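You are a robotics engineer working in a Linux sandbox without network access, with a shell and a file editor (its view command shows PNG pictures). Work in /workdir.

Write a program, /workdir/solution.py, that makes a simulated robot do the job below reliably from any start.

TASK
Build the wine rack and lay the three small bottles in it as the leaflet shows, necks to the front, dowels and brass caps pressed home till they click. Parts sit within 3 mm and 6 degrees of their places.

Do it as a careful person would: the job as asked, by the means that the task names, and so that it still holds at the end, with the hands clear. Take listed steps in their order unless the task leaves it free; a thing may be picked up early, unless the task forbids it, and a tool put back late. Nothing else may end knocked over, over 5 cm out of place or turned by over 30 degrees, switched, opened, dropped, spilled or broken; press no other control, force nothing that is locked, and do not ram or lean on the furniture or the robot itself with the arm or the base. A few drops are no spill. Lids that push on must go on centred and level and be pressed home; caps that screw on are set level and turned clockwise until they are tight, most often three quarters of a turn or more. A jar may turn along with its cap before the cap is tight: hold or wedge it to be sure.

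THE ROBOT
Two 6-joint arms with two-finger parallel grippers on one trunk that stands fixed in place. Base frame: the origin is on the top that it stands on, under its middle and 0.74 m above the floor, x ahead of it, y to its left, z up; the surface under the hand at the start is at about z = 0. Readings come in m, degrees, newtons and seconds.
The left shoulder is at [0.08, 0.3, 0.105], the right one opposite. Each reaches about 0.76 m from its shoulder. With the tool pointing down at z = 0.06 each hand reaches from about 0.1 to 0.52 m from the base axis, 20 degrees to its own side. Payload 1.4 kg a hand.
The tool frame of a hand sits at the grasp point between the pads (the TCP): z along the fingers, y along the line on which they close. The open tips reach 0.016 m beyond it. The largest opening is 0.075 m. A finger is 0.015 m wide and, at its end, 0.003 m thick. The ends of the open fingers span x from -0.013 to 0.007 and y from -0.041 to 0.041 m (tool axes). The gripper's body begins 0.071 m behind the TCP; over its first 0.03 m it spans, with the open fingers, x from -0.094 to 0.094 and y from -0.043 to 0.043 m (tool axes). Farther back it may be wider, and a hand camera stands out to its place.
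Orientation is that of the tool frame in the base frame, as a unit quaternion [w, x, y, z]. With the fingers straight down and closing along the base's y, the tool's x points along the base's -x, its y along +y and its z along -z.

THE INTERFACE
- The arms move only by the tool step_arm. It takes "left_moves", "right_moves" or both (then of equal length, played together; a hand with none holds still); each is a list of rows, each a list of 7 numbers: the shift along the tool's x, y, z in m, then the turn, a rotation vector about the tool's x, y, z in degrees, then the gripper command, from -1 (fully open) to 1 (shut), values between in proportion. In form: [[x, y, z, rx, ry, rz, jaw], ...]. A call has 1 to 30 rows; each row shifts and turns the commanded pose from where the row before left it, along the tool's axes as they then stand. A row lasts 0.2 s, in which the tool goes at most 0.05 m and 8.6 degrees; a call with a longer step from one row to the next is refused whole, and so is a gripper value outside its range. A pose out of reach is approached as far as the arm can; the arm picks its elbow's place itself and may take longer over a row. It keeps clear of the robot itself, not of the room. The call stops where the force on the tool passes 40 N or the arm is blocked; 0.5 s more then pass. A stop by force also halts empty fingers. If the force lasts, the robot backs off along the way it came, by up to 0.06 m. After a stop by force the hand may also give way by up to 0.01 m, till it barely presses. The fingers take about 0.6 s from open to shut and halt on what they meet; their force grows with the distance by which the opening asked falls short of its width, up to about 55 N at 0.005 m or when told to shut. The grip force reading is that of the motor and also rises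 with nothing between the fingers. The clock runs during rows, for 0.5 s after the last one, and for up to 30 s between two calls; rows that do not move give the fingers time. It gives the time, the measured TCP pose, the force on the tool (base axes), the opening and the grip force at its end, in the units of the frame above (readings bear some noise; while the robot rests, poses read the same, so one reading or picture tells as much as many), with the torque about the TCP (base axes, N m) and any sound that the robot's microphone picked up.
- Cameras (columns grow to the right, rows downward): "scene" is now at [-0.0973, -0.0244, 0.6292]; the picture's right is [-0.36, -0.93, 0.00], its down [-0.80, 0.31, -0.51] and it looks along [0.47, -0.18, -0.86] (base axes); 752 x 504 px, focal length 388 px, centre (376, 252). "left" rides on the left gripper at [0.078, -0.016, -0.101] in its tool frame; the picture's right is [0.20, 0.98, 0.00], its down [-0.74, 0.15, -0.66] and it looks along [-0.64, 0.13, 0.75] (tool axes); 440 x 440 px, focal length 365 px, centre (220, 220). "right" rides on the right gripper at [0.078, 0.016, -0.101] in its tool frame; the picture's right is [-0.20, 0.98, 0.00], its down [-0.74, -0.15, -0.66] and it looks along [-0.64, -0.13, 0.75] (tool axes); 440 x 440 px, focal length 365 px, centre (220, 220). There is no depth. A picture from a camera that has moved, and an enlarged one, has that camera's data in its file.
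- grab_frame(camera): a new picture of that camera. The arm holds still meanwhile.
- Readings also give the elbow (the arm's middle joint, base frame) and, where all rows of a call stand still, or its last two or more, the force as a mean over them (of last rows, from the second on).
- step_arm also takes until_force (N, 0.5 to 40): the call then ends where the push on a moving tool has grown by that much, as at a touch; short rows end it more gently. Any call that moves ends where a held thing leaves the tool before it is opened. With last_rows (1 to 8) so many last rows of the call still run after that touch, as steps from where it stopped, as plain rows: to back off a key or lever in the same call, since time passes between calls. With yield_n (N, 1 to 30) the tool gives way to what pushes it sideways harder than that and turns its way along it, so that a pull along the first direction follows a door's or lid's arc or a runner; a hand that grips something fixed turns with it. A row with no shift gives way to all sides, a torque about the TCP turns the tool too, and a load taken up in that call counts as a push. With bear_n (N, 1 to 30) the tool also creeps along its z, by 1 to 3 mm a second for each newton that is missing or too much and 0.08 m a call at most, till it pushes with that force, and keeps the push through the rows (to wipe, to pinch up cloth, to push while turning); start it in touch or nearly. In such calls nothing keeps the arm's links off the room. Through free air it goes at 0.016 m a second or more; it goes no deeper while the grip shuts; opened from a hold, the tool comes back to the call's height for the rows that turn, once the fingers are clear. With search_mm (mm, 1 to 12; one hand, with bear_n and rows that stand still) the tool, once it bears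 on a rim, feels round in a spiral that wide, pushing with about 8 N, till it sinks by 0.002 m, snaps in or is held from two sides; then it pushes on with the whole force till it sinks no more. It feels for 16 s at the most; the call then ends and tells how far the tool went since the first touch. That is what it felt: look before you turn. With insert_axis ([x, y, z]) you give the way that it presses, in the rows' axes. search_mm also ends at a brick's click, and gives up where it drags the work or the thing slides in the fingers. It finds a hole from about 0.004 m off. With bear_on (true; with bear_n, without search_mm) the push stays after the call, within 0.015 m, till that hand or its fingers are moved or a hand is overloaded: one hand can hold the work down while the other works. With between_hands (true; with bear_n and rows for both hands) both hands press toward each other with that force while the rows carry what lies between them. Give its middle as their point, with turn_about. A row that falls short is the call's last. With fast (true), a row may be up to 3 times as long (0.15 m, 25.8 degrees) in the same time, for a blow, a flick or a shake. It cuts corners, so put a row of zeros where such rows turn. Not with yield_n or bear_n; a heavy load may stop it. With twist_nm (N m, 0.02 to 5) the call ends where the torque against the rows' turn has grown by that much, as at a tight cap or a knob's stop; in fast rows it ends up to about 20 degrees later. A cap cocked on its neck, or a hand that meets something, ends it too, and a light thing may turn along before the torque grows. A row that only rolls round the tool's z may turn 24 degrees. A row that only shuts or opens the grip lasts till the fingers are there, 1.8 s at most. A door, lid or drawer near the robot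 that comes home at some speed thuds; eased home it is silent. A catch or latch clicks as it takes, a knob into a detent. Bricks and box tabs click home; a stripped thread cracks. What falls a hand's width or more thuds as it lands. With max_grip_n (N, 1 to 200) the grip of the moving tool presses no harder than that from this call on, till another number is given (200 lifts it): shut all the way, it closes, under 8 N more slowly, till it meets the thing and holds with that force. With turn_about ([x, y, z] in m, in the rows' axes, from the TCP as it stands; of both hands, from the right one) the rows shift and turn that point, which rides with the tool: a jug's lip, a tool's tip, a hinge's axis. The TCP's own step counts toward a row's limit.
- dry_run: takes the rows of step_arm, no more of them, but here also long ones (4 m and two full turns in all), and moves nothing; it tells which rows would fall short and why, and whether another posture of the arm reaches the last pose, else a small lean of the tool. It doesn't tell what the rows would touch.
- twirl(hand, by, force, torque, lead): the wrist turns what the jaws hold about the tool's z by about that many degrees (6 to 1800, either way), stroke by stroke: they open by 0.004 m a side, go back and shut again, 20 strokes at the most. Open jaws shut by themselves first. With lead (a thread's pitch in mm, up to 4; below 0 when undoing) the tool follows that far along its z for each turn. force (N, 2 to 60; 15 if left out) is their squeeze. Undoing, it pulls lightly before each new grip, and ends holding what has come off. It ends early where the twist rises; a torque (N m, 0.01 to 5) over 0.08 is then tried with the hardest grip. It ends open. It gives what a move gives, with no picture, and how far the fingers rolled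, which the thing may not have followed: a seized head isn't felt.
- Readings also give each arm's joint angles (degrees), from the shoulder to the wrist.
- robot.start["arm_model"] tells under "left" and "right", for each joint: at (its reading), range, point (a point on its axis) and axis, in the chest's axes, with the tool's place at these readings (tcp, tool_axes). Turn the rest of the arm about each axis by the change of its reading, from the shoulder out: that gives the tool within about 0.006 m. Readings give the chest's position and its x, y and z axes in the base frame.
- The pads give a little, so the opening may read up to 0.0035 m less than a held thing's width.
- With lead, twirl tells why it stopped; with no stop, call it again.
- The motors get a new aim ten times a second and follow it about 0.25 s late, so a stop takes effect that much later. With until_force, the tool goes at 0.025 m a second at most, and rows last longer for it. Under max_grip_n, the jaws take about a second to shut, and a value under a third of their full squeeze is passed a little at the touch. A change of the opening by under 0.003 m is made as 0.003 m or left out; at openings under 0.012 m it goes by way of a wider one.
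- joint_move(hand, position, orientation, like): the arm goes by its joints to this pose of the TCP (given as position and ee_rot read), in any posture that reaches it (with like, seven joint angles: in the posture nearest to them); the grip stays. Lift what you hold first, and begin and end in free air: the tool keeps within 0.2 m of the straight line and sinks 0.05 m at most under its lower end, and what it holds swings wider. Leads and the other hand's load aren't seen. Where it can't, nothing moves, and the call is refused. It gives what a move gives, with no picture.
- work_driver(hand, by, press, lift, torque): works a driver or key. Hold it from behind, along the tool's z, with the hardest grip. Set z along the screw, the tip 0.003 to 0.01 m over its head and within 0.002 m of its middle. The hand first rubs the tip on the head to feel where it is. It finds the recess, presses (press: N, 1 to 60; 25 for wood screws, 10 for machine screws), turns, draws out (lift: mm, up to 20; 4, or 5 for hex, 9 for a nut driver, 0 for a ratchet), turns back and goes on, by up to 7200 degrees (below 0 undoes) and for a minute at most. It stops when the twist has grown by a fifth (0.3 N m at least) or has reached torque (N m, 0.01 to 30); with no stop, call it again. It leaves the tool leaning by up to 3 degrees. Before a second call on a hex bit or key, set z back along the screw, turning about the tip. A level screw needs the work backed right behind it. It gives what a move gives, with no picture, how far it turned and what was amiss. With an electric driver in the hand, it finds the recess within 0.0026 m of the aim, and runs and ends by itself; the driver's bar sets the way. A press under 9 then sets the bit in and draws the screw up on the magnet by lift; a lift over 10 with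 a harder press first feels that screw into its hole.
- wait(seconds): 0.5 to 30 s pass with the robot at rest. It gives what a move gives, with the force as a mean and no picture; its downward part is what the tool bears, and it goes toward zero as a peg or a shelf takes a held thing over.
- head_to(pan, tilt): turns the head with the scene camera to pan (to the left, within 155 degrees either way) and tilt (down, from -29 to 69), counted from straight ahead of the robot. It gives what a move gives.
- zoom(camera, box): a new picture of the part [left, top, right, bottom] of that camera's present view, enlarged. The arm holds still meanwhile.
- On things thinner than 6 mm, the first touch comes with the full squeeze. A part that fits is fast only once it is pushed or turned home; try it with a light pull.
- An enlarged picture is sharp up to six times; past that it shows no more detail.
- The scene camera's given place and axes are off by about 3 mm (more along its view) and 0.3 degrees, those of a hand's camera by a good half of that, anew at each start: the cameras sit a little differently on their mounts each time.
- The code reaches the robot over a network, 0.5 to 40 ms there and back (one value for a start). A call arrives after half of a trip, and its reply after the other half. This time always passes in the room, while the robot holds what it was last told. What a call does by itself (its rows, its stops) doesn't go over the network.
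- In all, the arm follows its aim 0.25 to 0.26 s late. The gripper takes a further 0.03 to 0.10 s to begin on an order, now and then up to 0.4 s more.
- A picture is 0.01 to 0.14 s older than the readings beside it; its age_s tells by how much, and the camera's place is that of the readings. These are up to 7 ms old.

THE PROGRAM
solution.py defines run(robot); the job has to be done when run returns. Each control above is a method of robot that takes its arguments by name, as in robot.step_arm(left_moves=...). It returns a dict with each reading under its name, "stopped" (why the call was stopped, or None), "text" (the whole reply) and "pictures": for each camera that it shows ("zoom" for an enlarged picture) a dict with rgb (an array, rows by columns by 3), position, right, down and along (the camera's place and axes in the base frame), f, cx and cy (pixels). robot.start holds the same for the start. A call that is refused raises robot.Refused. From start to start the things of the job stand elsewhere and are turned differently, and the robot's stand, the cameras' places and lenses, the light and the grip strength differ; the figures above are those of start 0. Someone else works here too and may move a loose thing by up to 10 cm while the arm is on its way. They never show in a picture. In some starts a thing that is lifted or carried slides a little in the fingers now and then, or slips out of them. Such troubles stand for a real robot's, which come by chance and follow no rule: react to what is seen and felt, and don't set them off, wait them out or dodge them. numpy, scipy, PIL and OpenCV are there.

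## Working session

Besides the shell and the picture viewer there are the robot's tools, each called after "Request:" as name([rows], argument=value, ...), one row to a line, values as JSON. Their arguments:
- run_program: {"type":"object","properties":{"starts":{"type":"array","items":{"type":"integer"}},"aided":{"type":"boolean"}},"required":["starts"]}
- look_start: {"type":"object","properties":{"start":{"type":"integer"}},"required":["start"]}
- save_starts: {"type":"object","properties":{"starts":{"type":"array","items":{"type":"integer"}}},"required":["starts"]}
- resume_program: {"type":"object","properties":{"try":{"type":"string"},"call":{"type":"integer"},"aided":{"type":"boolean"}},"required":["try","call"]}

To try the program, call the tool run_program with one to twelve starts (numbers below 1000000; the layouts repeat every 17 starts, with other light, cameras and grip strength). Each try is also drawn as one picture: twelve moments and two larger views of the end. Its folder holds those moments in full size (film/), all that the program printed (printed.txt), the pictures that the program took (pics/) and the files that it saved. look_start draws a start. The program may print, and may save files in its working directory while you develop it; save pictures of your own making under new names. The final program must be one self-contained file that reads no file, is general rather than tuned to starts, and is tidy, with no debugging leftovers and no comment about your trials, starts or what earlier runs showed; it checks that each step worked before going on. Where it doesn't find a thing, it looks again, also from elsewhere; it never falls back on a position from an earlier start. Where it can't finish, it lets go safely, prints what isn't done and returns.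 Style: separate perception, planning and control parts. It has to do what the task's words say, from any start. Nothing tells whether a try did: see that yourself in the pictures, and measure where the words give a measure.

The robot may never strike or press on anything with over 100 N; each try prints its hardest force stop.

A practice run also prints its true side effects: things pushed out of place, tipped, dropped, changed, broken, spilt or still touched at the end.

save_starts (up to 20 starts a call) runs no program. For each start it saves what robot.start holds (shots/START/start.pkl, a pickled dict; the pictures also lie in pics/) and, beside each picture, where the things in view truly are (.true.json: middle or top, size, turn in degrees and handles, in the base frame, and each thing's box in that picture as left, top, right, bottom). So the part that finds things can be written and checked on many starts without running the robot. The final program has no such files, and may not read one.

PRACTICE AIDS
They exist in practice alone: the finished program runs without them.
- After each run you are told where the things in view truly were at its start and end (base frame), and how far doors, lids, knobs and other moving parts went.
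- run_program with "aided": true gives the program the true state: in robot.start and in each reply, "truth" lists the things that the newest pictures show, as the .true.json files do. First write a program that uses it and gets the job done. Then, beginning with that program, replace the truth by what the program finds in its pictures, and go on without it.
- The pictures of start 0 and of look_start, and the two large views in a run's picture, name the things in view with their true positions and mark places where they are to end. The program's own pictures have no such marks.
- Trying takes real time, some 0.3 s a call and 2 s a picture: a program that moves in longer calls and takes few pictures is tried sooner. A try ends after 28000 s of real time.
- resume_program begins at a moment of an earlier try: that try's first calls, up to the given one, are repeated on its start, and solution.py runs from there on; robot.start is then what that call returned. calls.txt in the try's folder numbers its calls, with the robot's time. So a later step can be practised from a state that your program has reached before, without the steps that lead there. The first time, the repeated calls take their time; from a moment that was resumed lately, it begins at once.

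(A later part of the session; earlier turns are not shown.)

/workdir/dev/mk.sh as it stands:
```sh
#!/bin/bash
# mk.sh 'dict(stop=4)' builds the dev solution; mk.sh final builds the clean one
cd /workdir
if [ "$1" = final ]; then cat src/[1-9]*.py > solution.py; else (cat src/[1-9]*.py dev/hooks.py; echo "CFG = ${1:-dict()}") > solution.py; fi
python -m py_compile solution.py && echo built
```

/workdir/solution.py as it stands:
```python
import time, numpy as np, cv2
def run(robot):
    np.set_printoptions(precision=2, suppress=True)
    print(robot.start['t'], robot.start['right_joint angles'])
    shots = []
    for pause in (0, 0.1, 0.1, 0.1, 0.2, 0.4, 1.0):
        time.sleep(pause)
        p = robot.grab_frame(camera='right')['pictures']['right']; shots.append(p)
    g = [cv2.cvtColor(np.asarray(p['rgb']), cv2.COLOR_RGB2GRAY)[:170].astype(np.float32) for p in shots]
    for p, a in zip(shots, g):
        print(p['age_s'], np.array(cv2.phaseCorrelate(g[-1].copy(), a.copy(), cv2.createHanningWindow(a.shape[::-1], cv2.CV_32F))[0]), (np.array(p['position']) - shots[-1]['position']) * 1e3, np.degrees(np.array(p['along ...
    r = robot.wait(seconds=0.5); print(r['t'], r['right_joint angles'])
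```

```bash
cd /workdir; cat src/75_eyes* src/80_skills* src/90_job*
```

```text
# ======================================================================================
# Perception: taking the pictures
# ======================================================================================

class Eyes:
    """Takes pictures with the three cameras and feeds them to the bench."""
    HEAD = {"pan": -12, "tilt": 55}

    def __init__(self, robot, bench, arms):
        self.robot, self.bench, self.arms, self.lenses = robot, bench, arms, {}
        for hand, arm in arms.items():
            view = View.of(robot.start["pictures"][hand])
            bench.cameras[hand].local, self.lenses[hand] = inv(arm.reading) @ view.T, view
            bench.mount(view, hand)
        robot.head_to(**self.HEAD)

    def picture(self, camera, box=None):
        if box is None:
            view = self.lenses[camera] = View.of(self.robot.grab_frame(camera=camera)["pictures"][camera])
        else:
            view = View.of(self.robot.zoom(camera=camera, box=[int(edge) for edge in box])["pictures"]["zoom"])
        if camera in self.arms:
            self.arms[camera].sense(view.T @ inv(self.bench.cameras[camera].local))
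        else:
            self.bench.cameras[camera].local = view.T
        return view

    def box(self, camera, points, margin):
        """The part of a camera's view that takes in these points with a margin round them, or None for all of it."""
        lens, P = self.lenses[camera], apply(inv(self.bench.cameras[camera].pose), points)
        uv = lens.pixels(P)
        share = max(((np.ptp(uv, axis=0) + 2 * margin * lens.f / P[:, 2].mean()) / lens.size).max(), 1 / 6)
        size = np.round(lens.size * share)
        low = np.clip(np.round((uv.min(0) + uv.max(0) - size) / 2), 0, lens.size - size)
        return (*low, *(low + size)) if share < 0.8 else None

    def shot(self, camera, points=None):
        """A picture, a close one if points are given; pictures come late, so it lets the arms come to rest first."""
        time.sleep(0.3)
        return self.picture(camera, None if points is None else self.box(camera, np.reshape(points, (-1, 3)), 25 * MM))

    def mosaic(self):
        """One sharp picture of the whole work area from the scene camera."""
        view = self.picture("scene")
        uv = view.pixels(apply(inv(view.T), list(product(*WORK_AREA.T, (0, 0.09)))))
        whole, size = view.crop(uv, 4).scaled(1000), np.array([94, 63]) * min(round(view.f / 131), 8)
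        low, high = np.clip([uv.min(0) + 8, uv.max(0) - 8], 0, view.size).astype(int)
        starts = [np.linspace(a, max(b - step, a), -((a - b) // step)).astype(int)
                  for a, b, step in zip(low, high, size)]
        for corner in product(*starts):
            whole.paste(self.picture("scene", (*corner, *(corner + size))))
        return whole


# ======================================================================================
# Control: picking, carrying, fitting and dragging, each checked by look or feel
# ======================================================================================

class Skills:
    """What the hands can do with the parts."""

    def __init__(self, robot, bench):
        self.bench = bench
        self.arms = {hand: Arm(robot, hand, bench.linkages[hand]) for hand in SIDE}
        self.eyes = Eyes(robot, bench, self.arms)

    def travel(self, arm, angles, gap=None):
        """Takes an arm through free air to these angles, with the other one parked."""
        for other in self.arms.values():
            if other is not arm and not other.parked:
                self.go(other, PARKED[other.hand])
        self.go(arm, angles, gap)

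    def go(self, arm, angles, gap=None):
        """Takes an arm to these angles; its fingers close up above the start, or open above the goal."""
        load = np.zeros((0, 3)) if arm.load is None else apply(arm.load.offset, arm.load.shape.skin)
        gap = arm.gap if gap is None else gap
        legs = Planner(self.bench).way(arm.hand, arm.angles, angles, arm.gap, gap, load)
        if legs is None:
            raise Missed("no free way")
        arm.anchor()
        if abs(gap - arm.gap) > 2 * MM:
            first = 1 if gap < arm.gap else 2
            arm.sweep(legs[:first])
            arm.open(gap)
            legs = legs[first:]
        arm.sweep(legs)
        self.feel(arm)

    def feel(self, arm):
        """Checks that the fingers still hold their load."""
        if arm.load and abs(arm.gap - arm.width) > 3 * MM:
            part, arm.load, arm.weight = arm.load, None, 0.0
            self.bench.lose(part)
            raise Missed(f"the {part.kind} slipped out")

    def see(self, camera, parts=(), points=None, slide=None):
        """Takes in a picture, in which a load may have slid; it has to show these parts near their known places."""
        view = self.eyes.shot(camera, points)
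        if camera in self.arms and self.arms[camera].load:
            self.feel(self.arms[camera])
            self.bench.refit(view, camera, self.arms[camera].load)
        support = self.bench.look(view, camera, slide)
        for part in parts:
            if support.get(part, 1) < (0.6 if part.state == "loose" and not part.upright else SEEN):
                support[part] = self.bench.refit(view, camera, part)
                self.expect(part, support[part] > SEEN)
        return support

    def expect(self, part, there):
        if not there:
            self.bench.refute(part)
            raise Missed(f"the {part.kind} is not where it was")

    def inspect(self, part):
        """Looks at a lying part with all cameras, to tell whether it is there and at what height."""
        self.bench.recast(self.eyes.shot("scene", apply(part.pose, part.shape.skin)), "scene", part)
        part.doubt(spread(2, 2), shift(*part.middle))
        looks = []
        for hand, arm in self.arms.items():
            if (angles := Planner(self.bench).outlook(hand, part.middle)) is not None:
                self.travel(arm, angles)
                looks.append(self.see(hand, [part]))
        looks.append(self.see("scene", points=apply(part.pose, part.shape.skin)))
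        best = max((support[part] for support in looks if part in support), default=1)
        self.expect(part, best > (SEEN if self.bench.mistrust(part) else 0.55) and not self.bench.overlaps(part))

    def approach(self, part, hold, closely):
        """Brings the open fingers over a part, looks, and lines them up if room is tight; gives the tool's goal."""
        arm, tips, local = self.arms[hold.hand], np.array([(0, 0, 15 * MM)]), inv(part.pose) @ hold.tool
        self.travel(arm, arm.reach(above(hold.tool, hold.grasp.hover)), hold.opening)
        self.see(arm.hand, [part])
        if closely:
            top = apply(part.pose, part.shape.skin)[:, 2].max()
            clear = max(top + 6 * MM - apply(part.pose @ local, tips)[0, 2], 10 * MM)
            arm.glide(above(part.pose @ local, min(clear, hold.grasp.hover)))
            self.see(arm.hand, [part])
            arm.aim(part.pose @ local, tips, 1 * MM, False, 3)
        return part.pose @ local

    def descend(self, arm, part, goal):
        """Lowers the fingers to a part, with a halt on the way, in which the slow wrist catches up."""
        for _ in range(2):
            arm.arrive(above(goal, 6 * MM), 2.5 * MM)
            arm.arrive(goal, 1.5 * MM)
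            if norm(arm.tool[:3, 3] - goal[:3, 3]) < 4 * MM:
                return
        raise Missed(f"the fingers did not get down to the {part.kind}")

    def nudge(self, part, hold, way):
        """Pushes a lying part over the ground with the fingertips."""
        arm, start = self.arms[hold.hand], self.approach(part, hold, True)
        self.descend(arm, part, start)
        self.bench.lose(part)
        self.bench.stale = True
        arm.glide(shift(*way) @ start, 0.03, free=False)
        arm.glide(shift(*-6 * MM * unit(way)) @ arm.tool, free=False)
        self.rise(arm)

    def grip(self, part, hold):
        """Closes a hand on a part."""
        part.reframe(hold.pose)
        arm, grasp = self.arms[hold.hand], hold.grasp.tool
        goal = self.approach(part, hold, hold.slack < 6 * MM)
        self.descend(arm, part, goal)
        arm.close(200)
        if not -4.5 * MM < arm.gap - hold.grasp.width < 2.5 * MM:
            arm.open(hold.opening)
            self.bench.refute(part)
            raise Missed(f"the fingers missed the {part.kind}")
        off = untwist(inv(arm.tool) @ goal) * (1, 0, 1, 0, 1, 0)
        part.attach(arm.linkage, arm.tool @ twist(off) @ inv(grasp), spread([0.6, 0.3, 0.5], [0.7, 1.5, 1]), arm.tool)
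        arm.load, arm.width = part, arm.gap
        return arm

    def pick(self, part, hold):
        arm = self.grip(part, hold)
        self.bench.vacate(part)
        part.state, arm.weight = "held", BOTTLE_WEIGHT * (part.kind in BOTTLES)
        self.rise(arm)
        self.see(arm.hand)
        return arm

    def bring(self, arm, goals, height, shown=()):
        """Carries the load to that height over the best goal pose, where some parts must show; gives the hold."""
        part = arm.load
        for _ in range(3):
            before, planner = part.offset, Planner(self.bench, part)
            grasp = Grasp(inv(before), arm.width / MM + 1.5, 0)
            hold = planner.hold(arm.hand, grasp, [T for goal in goals for T in variants(part.kind, goal)])
            if hold is None:
                raise Missed(f"the {part.kind} cannot be set down as it is held")
            self.travel(arm, arm.reach(above(hold.tool, max(height, HOVER))))
            self.see(arm.hand, shown)
            if norm(apply(before, part.shape.skin) - apply(part.offset, part.shape.skin)).max() < 6 * MM:
                break
        return hold

    def release(self, arm, opening):
        """Opens the fingers on the load; gives its pose."""
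        arm.weight = 0.0
        arm.relax()
        part, T = arm.load, arm.load.pose
        arm.open(opening)
        part.attach(None, T, spread(2, 2))
        part.state, arm.load = "loose" if part.state == "held" else part.state, None
        return T

    def rise(self, arm):
        """Lifts a hand straight up, as far as the arm and the rest of the robot allow."""
        room = partial(Planner(self.bench).own_room, arm.hand, gap=arm.gap)
        for height in (HOVER, 0.6 * HOVER, 0.3 * HOVER):
            angles = arm.linkage.solve(above(arm.tool, height))
            if joint_room(angles) > 0 and room(angles) > min(room(arm.angles), 0) - 3 * MM:
                return arm.glide(above(arm.tool, height), 0.08)

    def lower(self, arm, T, give):
        """Lowers the load till it rests at T."""
        for _ in range(3):
            if arm.load.pose[2, 3] > T[2, 3] + 0.7 * MM:
                arm.glide(above(T, -give) @ inv(arm.load.offset), 0.02, free=False)

    def put_down(self, arm, goals):
        """Sets the load down at one of these poses."""
        part, hold = arm.load, self.bring(arm, goals, 0)
        arm.glide(above(hold.pose, 5 * MM) @ inv(part.offset))
        self.lower(arm, hold.pose, 0.8 * MM)
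        self.release(arm, hold.opening)
        tipped = abs(arm.tool[2, 1]) > 0.5
        self.bench.set_down(part, hold.pose, shifts=5 if tipped else 2)
        if tipped:
            arm.glide(arm.tool @ shift(z=-30 * MM), 0.04, free=False)
        self.rise(arm)
        self.see(arm.hand, [part])

    def unload(self, arm):
        """Lowers the load onto whatever is below it, and lets it go there."""
        part, hand = arm.load, np.r_[finger_skin(arm.gap), HAND_SKIN[arm.hand]]
        room = Planner(self.bench, part).relief.over(np.r_[apply(part.pose, part.shape.skin), apply(arm.tool, hand)], 1)
        with suppress(Missed):
            arm.glide(above(arm.tool, -max(room, 0)), 0.04, free=False)
        self.release(arm, arm.gap + 10 * MM)
        self.bench.lose(part)
        self.rise(arm)

    def entry(self, place, spin):
        """The pose in which a part just meets the plinth's hole or its pegs' tops."""
        home = self.bench.plinth.pose @ place.local @ spin
        if not place.pegs:
            return above(home, 12 * MM)
        tops = np.array([apply(peg.part.pose, peg.part.shape.length * EZ) for peg in place.pegs])
        swing = wrap(bearing(tops[1] - tops[0]) - bearing(home[:3, 0]), np.pi) if len(tops) > 1 else 0
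        return pose(rot(EZ, swing) @ home[:3, :3], tops.mean(0))

    def fit(self, arm, place):
        """Puts the load in its place in the rack."""
        part, plinth = arm.load, self.bench.plinth
        home = plinth.pose @ place.local
        rise = 14 * MM if part.kind in BOTTLES else self.entry(place, np.eye(4))[2, 3] - home[2, 3]
        hold = self.bring(arm, [home], rise + 15 * MM, [plinth, part])
        spin = inv(home) @ hold.pose
        if part.kind in BOTTLES:
            self.lay(arm, place, spin)
        else:
            self.thread(arm, place, spin)
        self.bench.fill(place, part)
        with self.letting_go(arm, place, hold):
            self.seat(arm, place, spin)

    def mend(self, place, hold):
        """Sets a part right that sits poorly in its place."""
        arm = self.grip(place.part, hold)
        with self.letting_go(arm, place, hold):
            self.true_up(arm, place)
            self.seat(arm, place, self.spin(place))

    @contextmanager
    def letting_go(self, arm, place, hold):
        """Leaves the load in the rack, come what may, and looks how it sits."""
        part = arm.load
        try:
            yield
        finally:
            if arm.load:
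                self.bench.leave(place, self.release(arm, hold.opening))
                self.rise(arm)
        self.see(arm.hand, [part, self.bench.plinth])

    def spin(self, place):
        """The turn that takes a place's frame to the one in which its part is held."""
        home = self.bench.plinth.pose @ place.local
        if place.kind in RAILS:
            return turn(EZ, np.pi * (home[:3, 0] @ place.part.pose[:3, 0] < 0))
        return turn(EZ, bearing((inv(home) @ place.part.pose)[:3, 0]))

    def true_up(self, arm, place):
        """Moves a part that is in its place within its play, till it is square."""
        for _ in range(2):
            self.see(arm.hand, [place.part])
            home = self.bench.plinth.pose @ place.local @ self.spin(place)
            home[2, 3] = place.part.pose[2, 3] + 2 * MM * (place.kind in BOTTLES)
            arm.arrive(home @ inv(place.part.offset), 0.6 * MM, False)

    def lay(self, arm, place, spin):
        """Holds a bottle over its notches, and looks how it lies to them."""
        part = arm.load
        arm.glide(above(self.bench.plinth.pose @ place.local @ spin, 12 * MM) @ inv(part.offset), 0.04)
        self.see(arm.hand, [part])
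        self.see("scene", points=apply(part.pose, part.shape.skin))

    def bed(self, arm, home):
        """Lowers a bottle into its notches, and anew if it comes to rest too far along them."""
< truncated lines 313-376 >
...rm.load, self.bench.plinth.pose @ place.local @ spin
        if part.kind in BOTTLES:
            return self.bed(arm, home)
        if place.kind in ("post", "cap") or place.pegs and not place.mends:
            entry = self.entry(place, spin)
            home = above(entry, home[2, 3] - entry[2, 3])
        tool, foot, arm.clicked = home @ inv(part.offset), part.offset[:3, 3], part.clicked
        if not place.clicks:
            arm.glide(above(tool, -0.5 * MM), 0.04, free=False)
        for force in (5, 11, 17, 24, 31) if place.clicks else (2, 5, 9):
            if arm.clicked if place.clicks else part.pose[2, 3] - home[2, 3] < 1.2 * MM:
                break
            arm.push(tool, foot, force)
        part.clicked = arm.clicked

    def drag(self, place, hold, target):
        """Drags the plinth to a level pose by a rail on it, or just to that spot by a dowel, on which it swivels."""
        plinth, arm = self.bench.plinth, self.grip(place.part, hold)
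        with self.letting_go(arm, place, hold):
            for _ in range(12):
                start, pivot = plinth.pose, place.part.pose[:3, 3] if place.clicks else plinth.pose[:3, 3]
                way, swing = (target - start)[:3, 3] * (1, 1, 0), wrap(bearing(target[:3, 0]) - bearing(start[:3, 0]))
                if norm(way) < 8 * MM and abs(swing) < 3 * DEG or norm(way) < 20 * MM and place.clicks:
                    break
                swing = np.clip(swing, -24 * DEG, 24 * DEG) * (norm(way) < 25 * MM)
                way *= min(1, 0.05 / norm(way))
                effort = DRAG / np.hypot(norm(way), DRAG_RADIUS * swing)
                held, goal = inv(arm.tool) @ start, shift(*way) @ start @ turn(EZ, swing * (not place.clicks))
                wrench = np.r_[effort * way, 0, 0, effort * DRAG_RADIUS ** 2 * swing * (not place.clicks)]
                arm.haul(goal @ inv(held), apply(inv(arm.tool), pivot), wrench, 0.05)
                arm.relax()
                self.feel(arm)
                lever, now = pivot - start[:3, 3], arm.tool @ held
                now = about(now[:3, 3] + lever, np.cross(lever, way)[2] / (DRAG_RADIUS ** 2 + lever @ lever)) @ now
                plinth.attach(None, level(*now[:2, 3], 0, bearing(now[:3, 0])), spread([4, 4, 0.1], [0.03, 0.03, 3]))
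                for part in self.bench.known():
                    if part.parent is plinth:
                        part.doubt(spread(0.3, 1))
                self.see("scene", [plinth], apply(plinth.pose, plinth.shape.skin), [plinth])
            self.true_up(arm, place)


# ======================================================================================
# The job
# ======================================================================================

# Tool poses (x, y, z in m, heading and lean in degrees) from which the hands' cameras overlook the bench
OUTLOOKS = {"right": [(0.27, -0.12, 0.15, 50, 15), (0.24, -0.03, 0.16, 75, 30), (0.27, -0.26, 0.15, -30, 12),
                      (0.14, -0.425, 0.115, -58, -8)],
            "left": [(0.24, 0.2, 0.16, -30, 15), (0.32, 0.2, 0.16, -85, 15)]}


class Job:
    """Decides what to do next from the state of the bench, and mends what goes wrong."""
    MOST_STEPS, MOST_TROUBLES, MOST_DRAGS = 120, 10, 6

    def __init__(self, robot):
        self.bench = Bench()
        self.skills = Skills(robot, self.bench)
        self.arms, self.eyes = self.skills.arms, self.skills.eyes
        self.tried, self.misses, self.inspected = {part: [] for part in self.bench.parts}, Counter(), set()
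        self.drags, self.troubles, self.calibrated, self.pushed = 0, 0, False, np.zeros(3)
        self.mishaps = (Missed, robot.Refused, ValueError, LookupError)

    def park(self):
        for arm in self.arms.values():
            if arm.hand == "right" and arm.angles[0] < ASIDE[0][0] + 12 * DEG:
                arm.sweep([[ASIDE[0], PARKED["right"]]])
            elif not arm.parked:
                self.skills.go(arm, PARKED[arm.hand])

    def survey(self):
        """Finds all parts with the scene camera, with the arms out of its way."""
        self.park()
        self.arms["right"].anchor()
        self.arms["right"].sweep([ASIDE])
        self.bench.review(self.eyes.mosaic(), "scene", insist=self.troubles > 2)
        self.inspected.clear()
        self.park()

    def tour(self):
        """Looks the bench over with the hands' cameras, which also shows how far the arms are off their readings."""
        for hand, outlooks in OUTLOOKS.items():
            arm = self.arms[hand]
            for *point, heading, lean in outlooks:
                T = shift(*point) @ tool_turn(heading * DEG, lean * DEG)
                self.skills.travel(arm, arm.reach(Planner(self.bench).clear_of_all(hand, T)))
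                view = self.eyes.shot(hand)
                for part, support in self.bench.look(view, hand).items():
                    if support < GONE:
                        self.bench.refute(part)
                self.bench.search(view, hand, 1.3 if self.calibrated else 1.0)
        self.calibrated = True

    def facing(self):
        """The plinth's pose for building: between the boards, with its front to the robot."""
        boards, now = [board.pose for board in self.bench.known(*BOARDS)], self.bench.plinth.pose
        if len(boards) < 2:
            return level(*now[:2, 3], 0, -np.pi / 2)
        x, y = np.mean([T[:2, 3] for T in boards], 0)
        return level(x - 0.04, y, 0, np.mean([bearing(T[:, 0]) for T in boards]) - np.pi / 2)

    def carry(self, part, goals, place=None):
        """Makes the next move of a part's route to one of the goal poses; tells whether there is a route."""
        if part.toppled and part not in self.inspected:
            self.inspected.add(part)
            self.skills.inspect(part)
        planner = Planner(self.bench, part)
        if place and part.kind in RAILS and not part.upright:
            goals, place = planner.tipping_places(), None
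        _, start, end, last = planner.route(goals, place is not None, self.tried[part])
        if start is None:
            return False
        self.tried[part].append((start.hand, start.grasp))
        self.misses[part] += 1
        arm = self.skills.pick(part, start)
        del self.misses[part]
        if last and place:
            self.skills.fit(arm, place)
        else:
            self.skills.put_down(arm, [end.pose])
        return True

    def clear(self, part, keep_out=()):
        """Moves a loose part out of these circles and away from where the plinth is and is to be."""
        keep_out = [*keep_out, *((T[:3, 3], 0.175) for T in (self.bench.plinth.pose, self.facing()))]
        planner = Planner(self.bench, part)
        return self.carry(part, planner.resting_places(part.middle, planner.stances()[0], 8, keep_out))

    def loose(self, *kinds):
        return [part for part in self.bench.known(*kinds)
                if part.state == "loose" and part.kind not in ["plinth", *FIXTURES]]

    def missing(self):
        """The lost parts without which the work cannot go on; a large one might be lying in the way."""
        needed = ["plinth"] + [place.kind for place in self.bench.free_places()]
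        return [part for part in self.bench.lost(*needed) if part.shape.reach > 50 * MM or not self.loose(*needed)]

    def adopt(self):
        """Takes on a loose part that is found in a free place."""
        for place in self.bench.free_places():
            for part in self.loose(place.kind):
                aside, up = place.error(inv(self.bench.plinth.pose) @ part.pose)
                if aside < 5 * MM and up < 9 * MM:
                    part.attach(self.bench.plinth, part.pose, spread(1, 1))
                    self.bench.fill(place, part)
                    return True
        return False

    def flaw(self, place):
        """What is amiss with the part in a place, if anything."""
        aside, up = place.error(inv(self.bench.plinth.pose) @ place.part.pose)
        if place.clicks and not place.part.clicked:
            return "did not click"
        if place.clicks and place.part.state == "built in":
            return None
        if up > 2.4 * MM:
            return "is not fully down"
        play = 2.2 * MM if place.local[2, 3] < 20 * MM or place.kind in BOTTLES else 4 * MM
        return "is not square" if aside > play else None

    def fitted(self, *kinds):
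        return [place for place in chain(*self.bench.steps)
                if place.part and place.part.state == "fitted" and (not kinds or place.kind in kinds)]

    def mend(self):
        """Sets right a part that sits poorly; one that stays far too high is to be lifted off and fitted anew."""
        for place in self.fitted():
            if place.mends < 2 and self.flaw(place):
                place.mends += 1
                if hold := Planner(self.bench, place.part).purchase():
                    self.skills.mend(place, hold)
                    return True
            elif place.error(inv(self.bench.plinth.pose) @ place.part.pose)[1] > 9 * MM:
                self.bench.vacate(place.part)
                return True
        return False

    def make_room(self):
        """Clears the plinth's surroundings and drags it to where the arms work well and its front faces the robot."""
        plinth, places, target = self.bench.plinth, self.bench.free_places(), self.facing()
        now, kinds = plinth.pose, [place.kind for place in places]
        far, askew = norm(now[:2, 3] - target[:2, 3]) > 35 * MM, abs(bearing((inv(target) @ now)[:, 0])) > 10 * DEG
        cramped = far and any(place.kind == "dowel" and cramped_spot((now @ place.local)[:3, 3]) for place in places)
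        due = (far or askew) and self.drags < self.MOST_DRAGS and not any(place.part for place in self.bench.steps[2])
        course = drag_course(now, target if due else now)
        for part in self.loose():
            skin = apply(part.pose, part.shape.skin)
            near = min(plinth.shape.distance(apply(inv(T), skin)).min() for T in course) < 8 * MM
            if near and (part.kind not in kinds or cramped) and self.clear(part):
                return True
        if cramped:
            course = drag_course(now, shift(*(target - now)[:3, 3]) @ now)[:3]
        for place in self.fitted(*(["dowel"] if cramped else RAILS)) if due else ():
            self.drags += 1
            if hold := Planner(self.bench, place.part).handle(course):
                self.skills.drag(place, hold, target)
                return True
        return False

    def build(self):
        """Takes a part to a free place, or else moves something that keeps it from being taken."""
        plinth, places = self.bench.plinth, self.bench.free_places()
        for part in self.loose(*(place.kind for place in places)):
            if self.misses[part] > 2 and self.misses.pop(part) and self.work_free(part):
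                return True
        if places[0].kind in ("dowel", "post", "cap"):
            places.sort(key=lambda place: -norm((plinth.pose @ place.local)[:2, 3] - (0.06, -0.3)))
        for place in places:
            home = plinth.pose @ place.local
            parts = sorted(self.loose(place.kind), key=lambda part: (not part.upright, norm(part.middle - home[:3, 3])))
            for part in parts:
                if self.carry(part, [home], place):
                    return True
        return any(self.work_free(part) for part in self.loose(*(place.kind for place in places)))

    def work_free(self, part):
        """Makes room for the fingers at a part, by moving a neighbour or by pushing the part itself."""
        def gap(other):
            return other.shape.distance(apply(inv(other.pose) @ part.pose, part.shape.skin)).min()

        def clear(other):
            return self.clear(other, [(part.middle, part.shape.reach + 0.11)])

        neighbours = sorted((other for other in self.loose() if other is not part and gap(other) < 70 * MM), key=gap)
        neighbours.sort(key=lambda other: not Planner(self.bench, part, [other]).holds(part.pose))
        if any(map(clear, neighbours)):
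            return True
        if (part.toppled or part.kind in RAILS) and (push := Planner(self.bench, part).nudge(self.pushed)):
            hold, self.pushed = push
            self.skills.nudge(part, hold, self.pushed)
            return True
        return False

    def advance(self):
        """Does the next piece of work; tells whether there was any."""
        bench = self.bench
        if bench.stale:
            self.survey()
        if not self.calibrated:
            self.tour()
            return True
        if self.missing():
            self.tour()
        if missing := self.missing():
            raise Missed(f"the {missing[0].kind} is nowhere to be seen")
        if self.adopt() or self.mend() or bench.free_places() and (self.make_room() or self.build()):
            return True
        if bench.free_places():
            raise Missed(f"there is no way to fit the {bench.free_places()[0].kind}")
        return False

    def free_hands(self):
        """Lifts the hands off what they were at, and sets down what they hold."""
        for arm in self.arms.values():
            if not arm.parked:
                arm.relax()
                with suppress(Missed):
                    self.skills.feel(arm)
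                with suppress(Missed):
                    self.skills.rise(arm)
            for stance in 2 * Planner(self.bench, arm.load).stances() if arm.load else ():
                if part := arm.load:
                    with suppress(Missed):
                        self.skills.put_down(arm, Planner(self.bench, part).resting_places(part.middle, stance, 24))
            if arm.load:
                self.skills.unload(arm)

    def work(self):
        """Goes on till a last survey shows nothing more to do, or too many troubles come in a row."""
        checked = False
        for _ in range(self.MOST_STEPS):
            try:
                if self.troubles:
                    self.free_hands()
                busy, self.troubles = self.advance(), 0
                if checked and not busy:
                    return
                checked = not busy
                self.bench.stale |= checked
            except self.mishaps as trouble:
                print(f"Trouble: {trouble}.")
                self.troubles, self.bench.stale = self.troubles + 1, True
                if self.troubles == self.MOST_TROUBLES:
                    break
        for step in (self.free_hands, self.park):
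            with suppress(*self.mishaps):
                step()

    def report(self):
        undone = [f"Not done: a {place.kind} {flaw}." for place in chain(*self.bench.steps)
                  if (flaw := self.flaw(place) if place.part else "is not in its place")]
        print("\n".join(undone) or "The rack is built and the three bottles lie in it.")


def run(robot):
    job = Job(robot)
    job.work()
    job.report()
```

```bash
cd /workdir; cp -r src src_bak18; dev/mk.sh final; awk 'length>120' solution.py | wc -l; grep -nE "open\(|pickle|CFG|hook|import " solution.py; python -m pyflakes solution.py 2>/dev/null | head
```

```text
built
0
8:import time
9:from collections import Counter
10:from contextlib import contextmanager, suppress
11:from functools import cache, cached_property, partial
12:from itertools import chain, filterfalse, islice, product, takewhile
14:import cv2
15:import numpy as np
16:from scipy.spatial.transform import Rotation
2110:    def open(self, gap):
2202:            arm.open(gap)
2285:            arm.open(hold.opening)
2321:        arm.open(opening)
```

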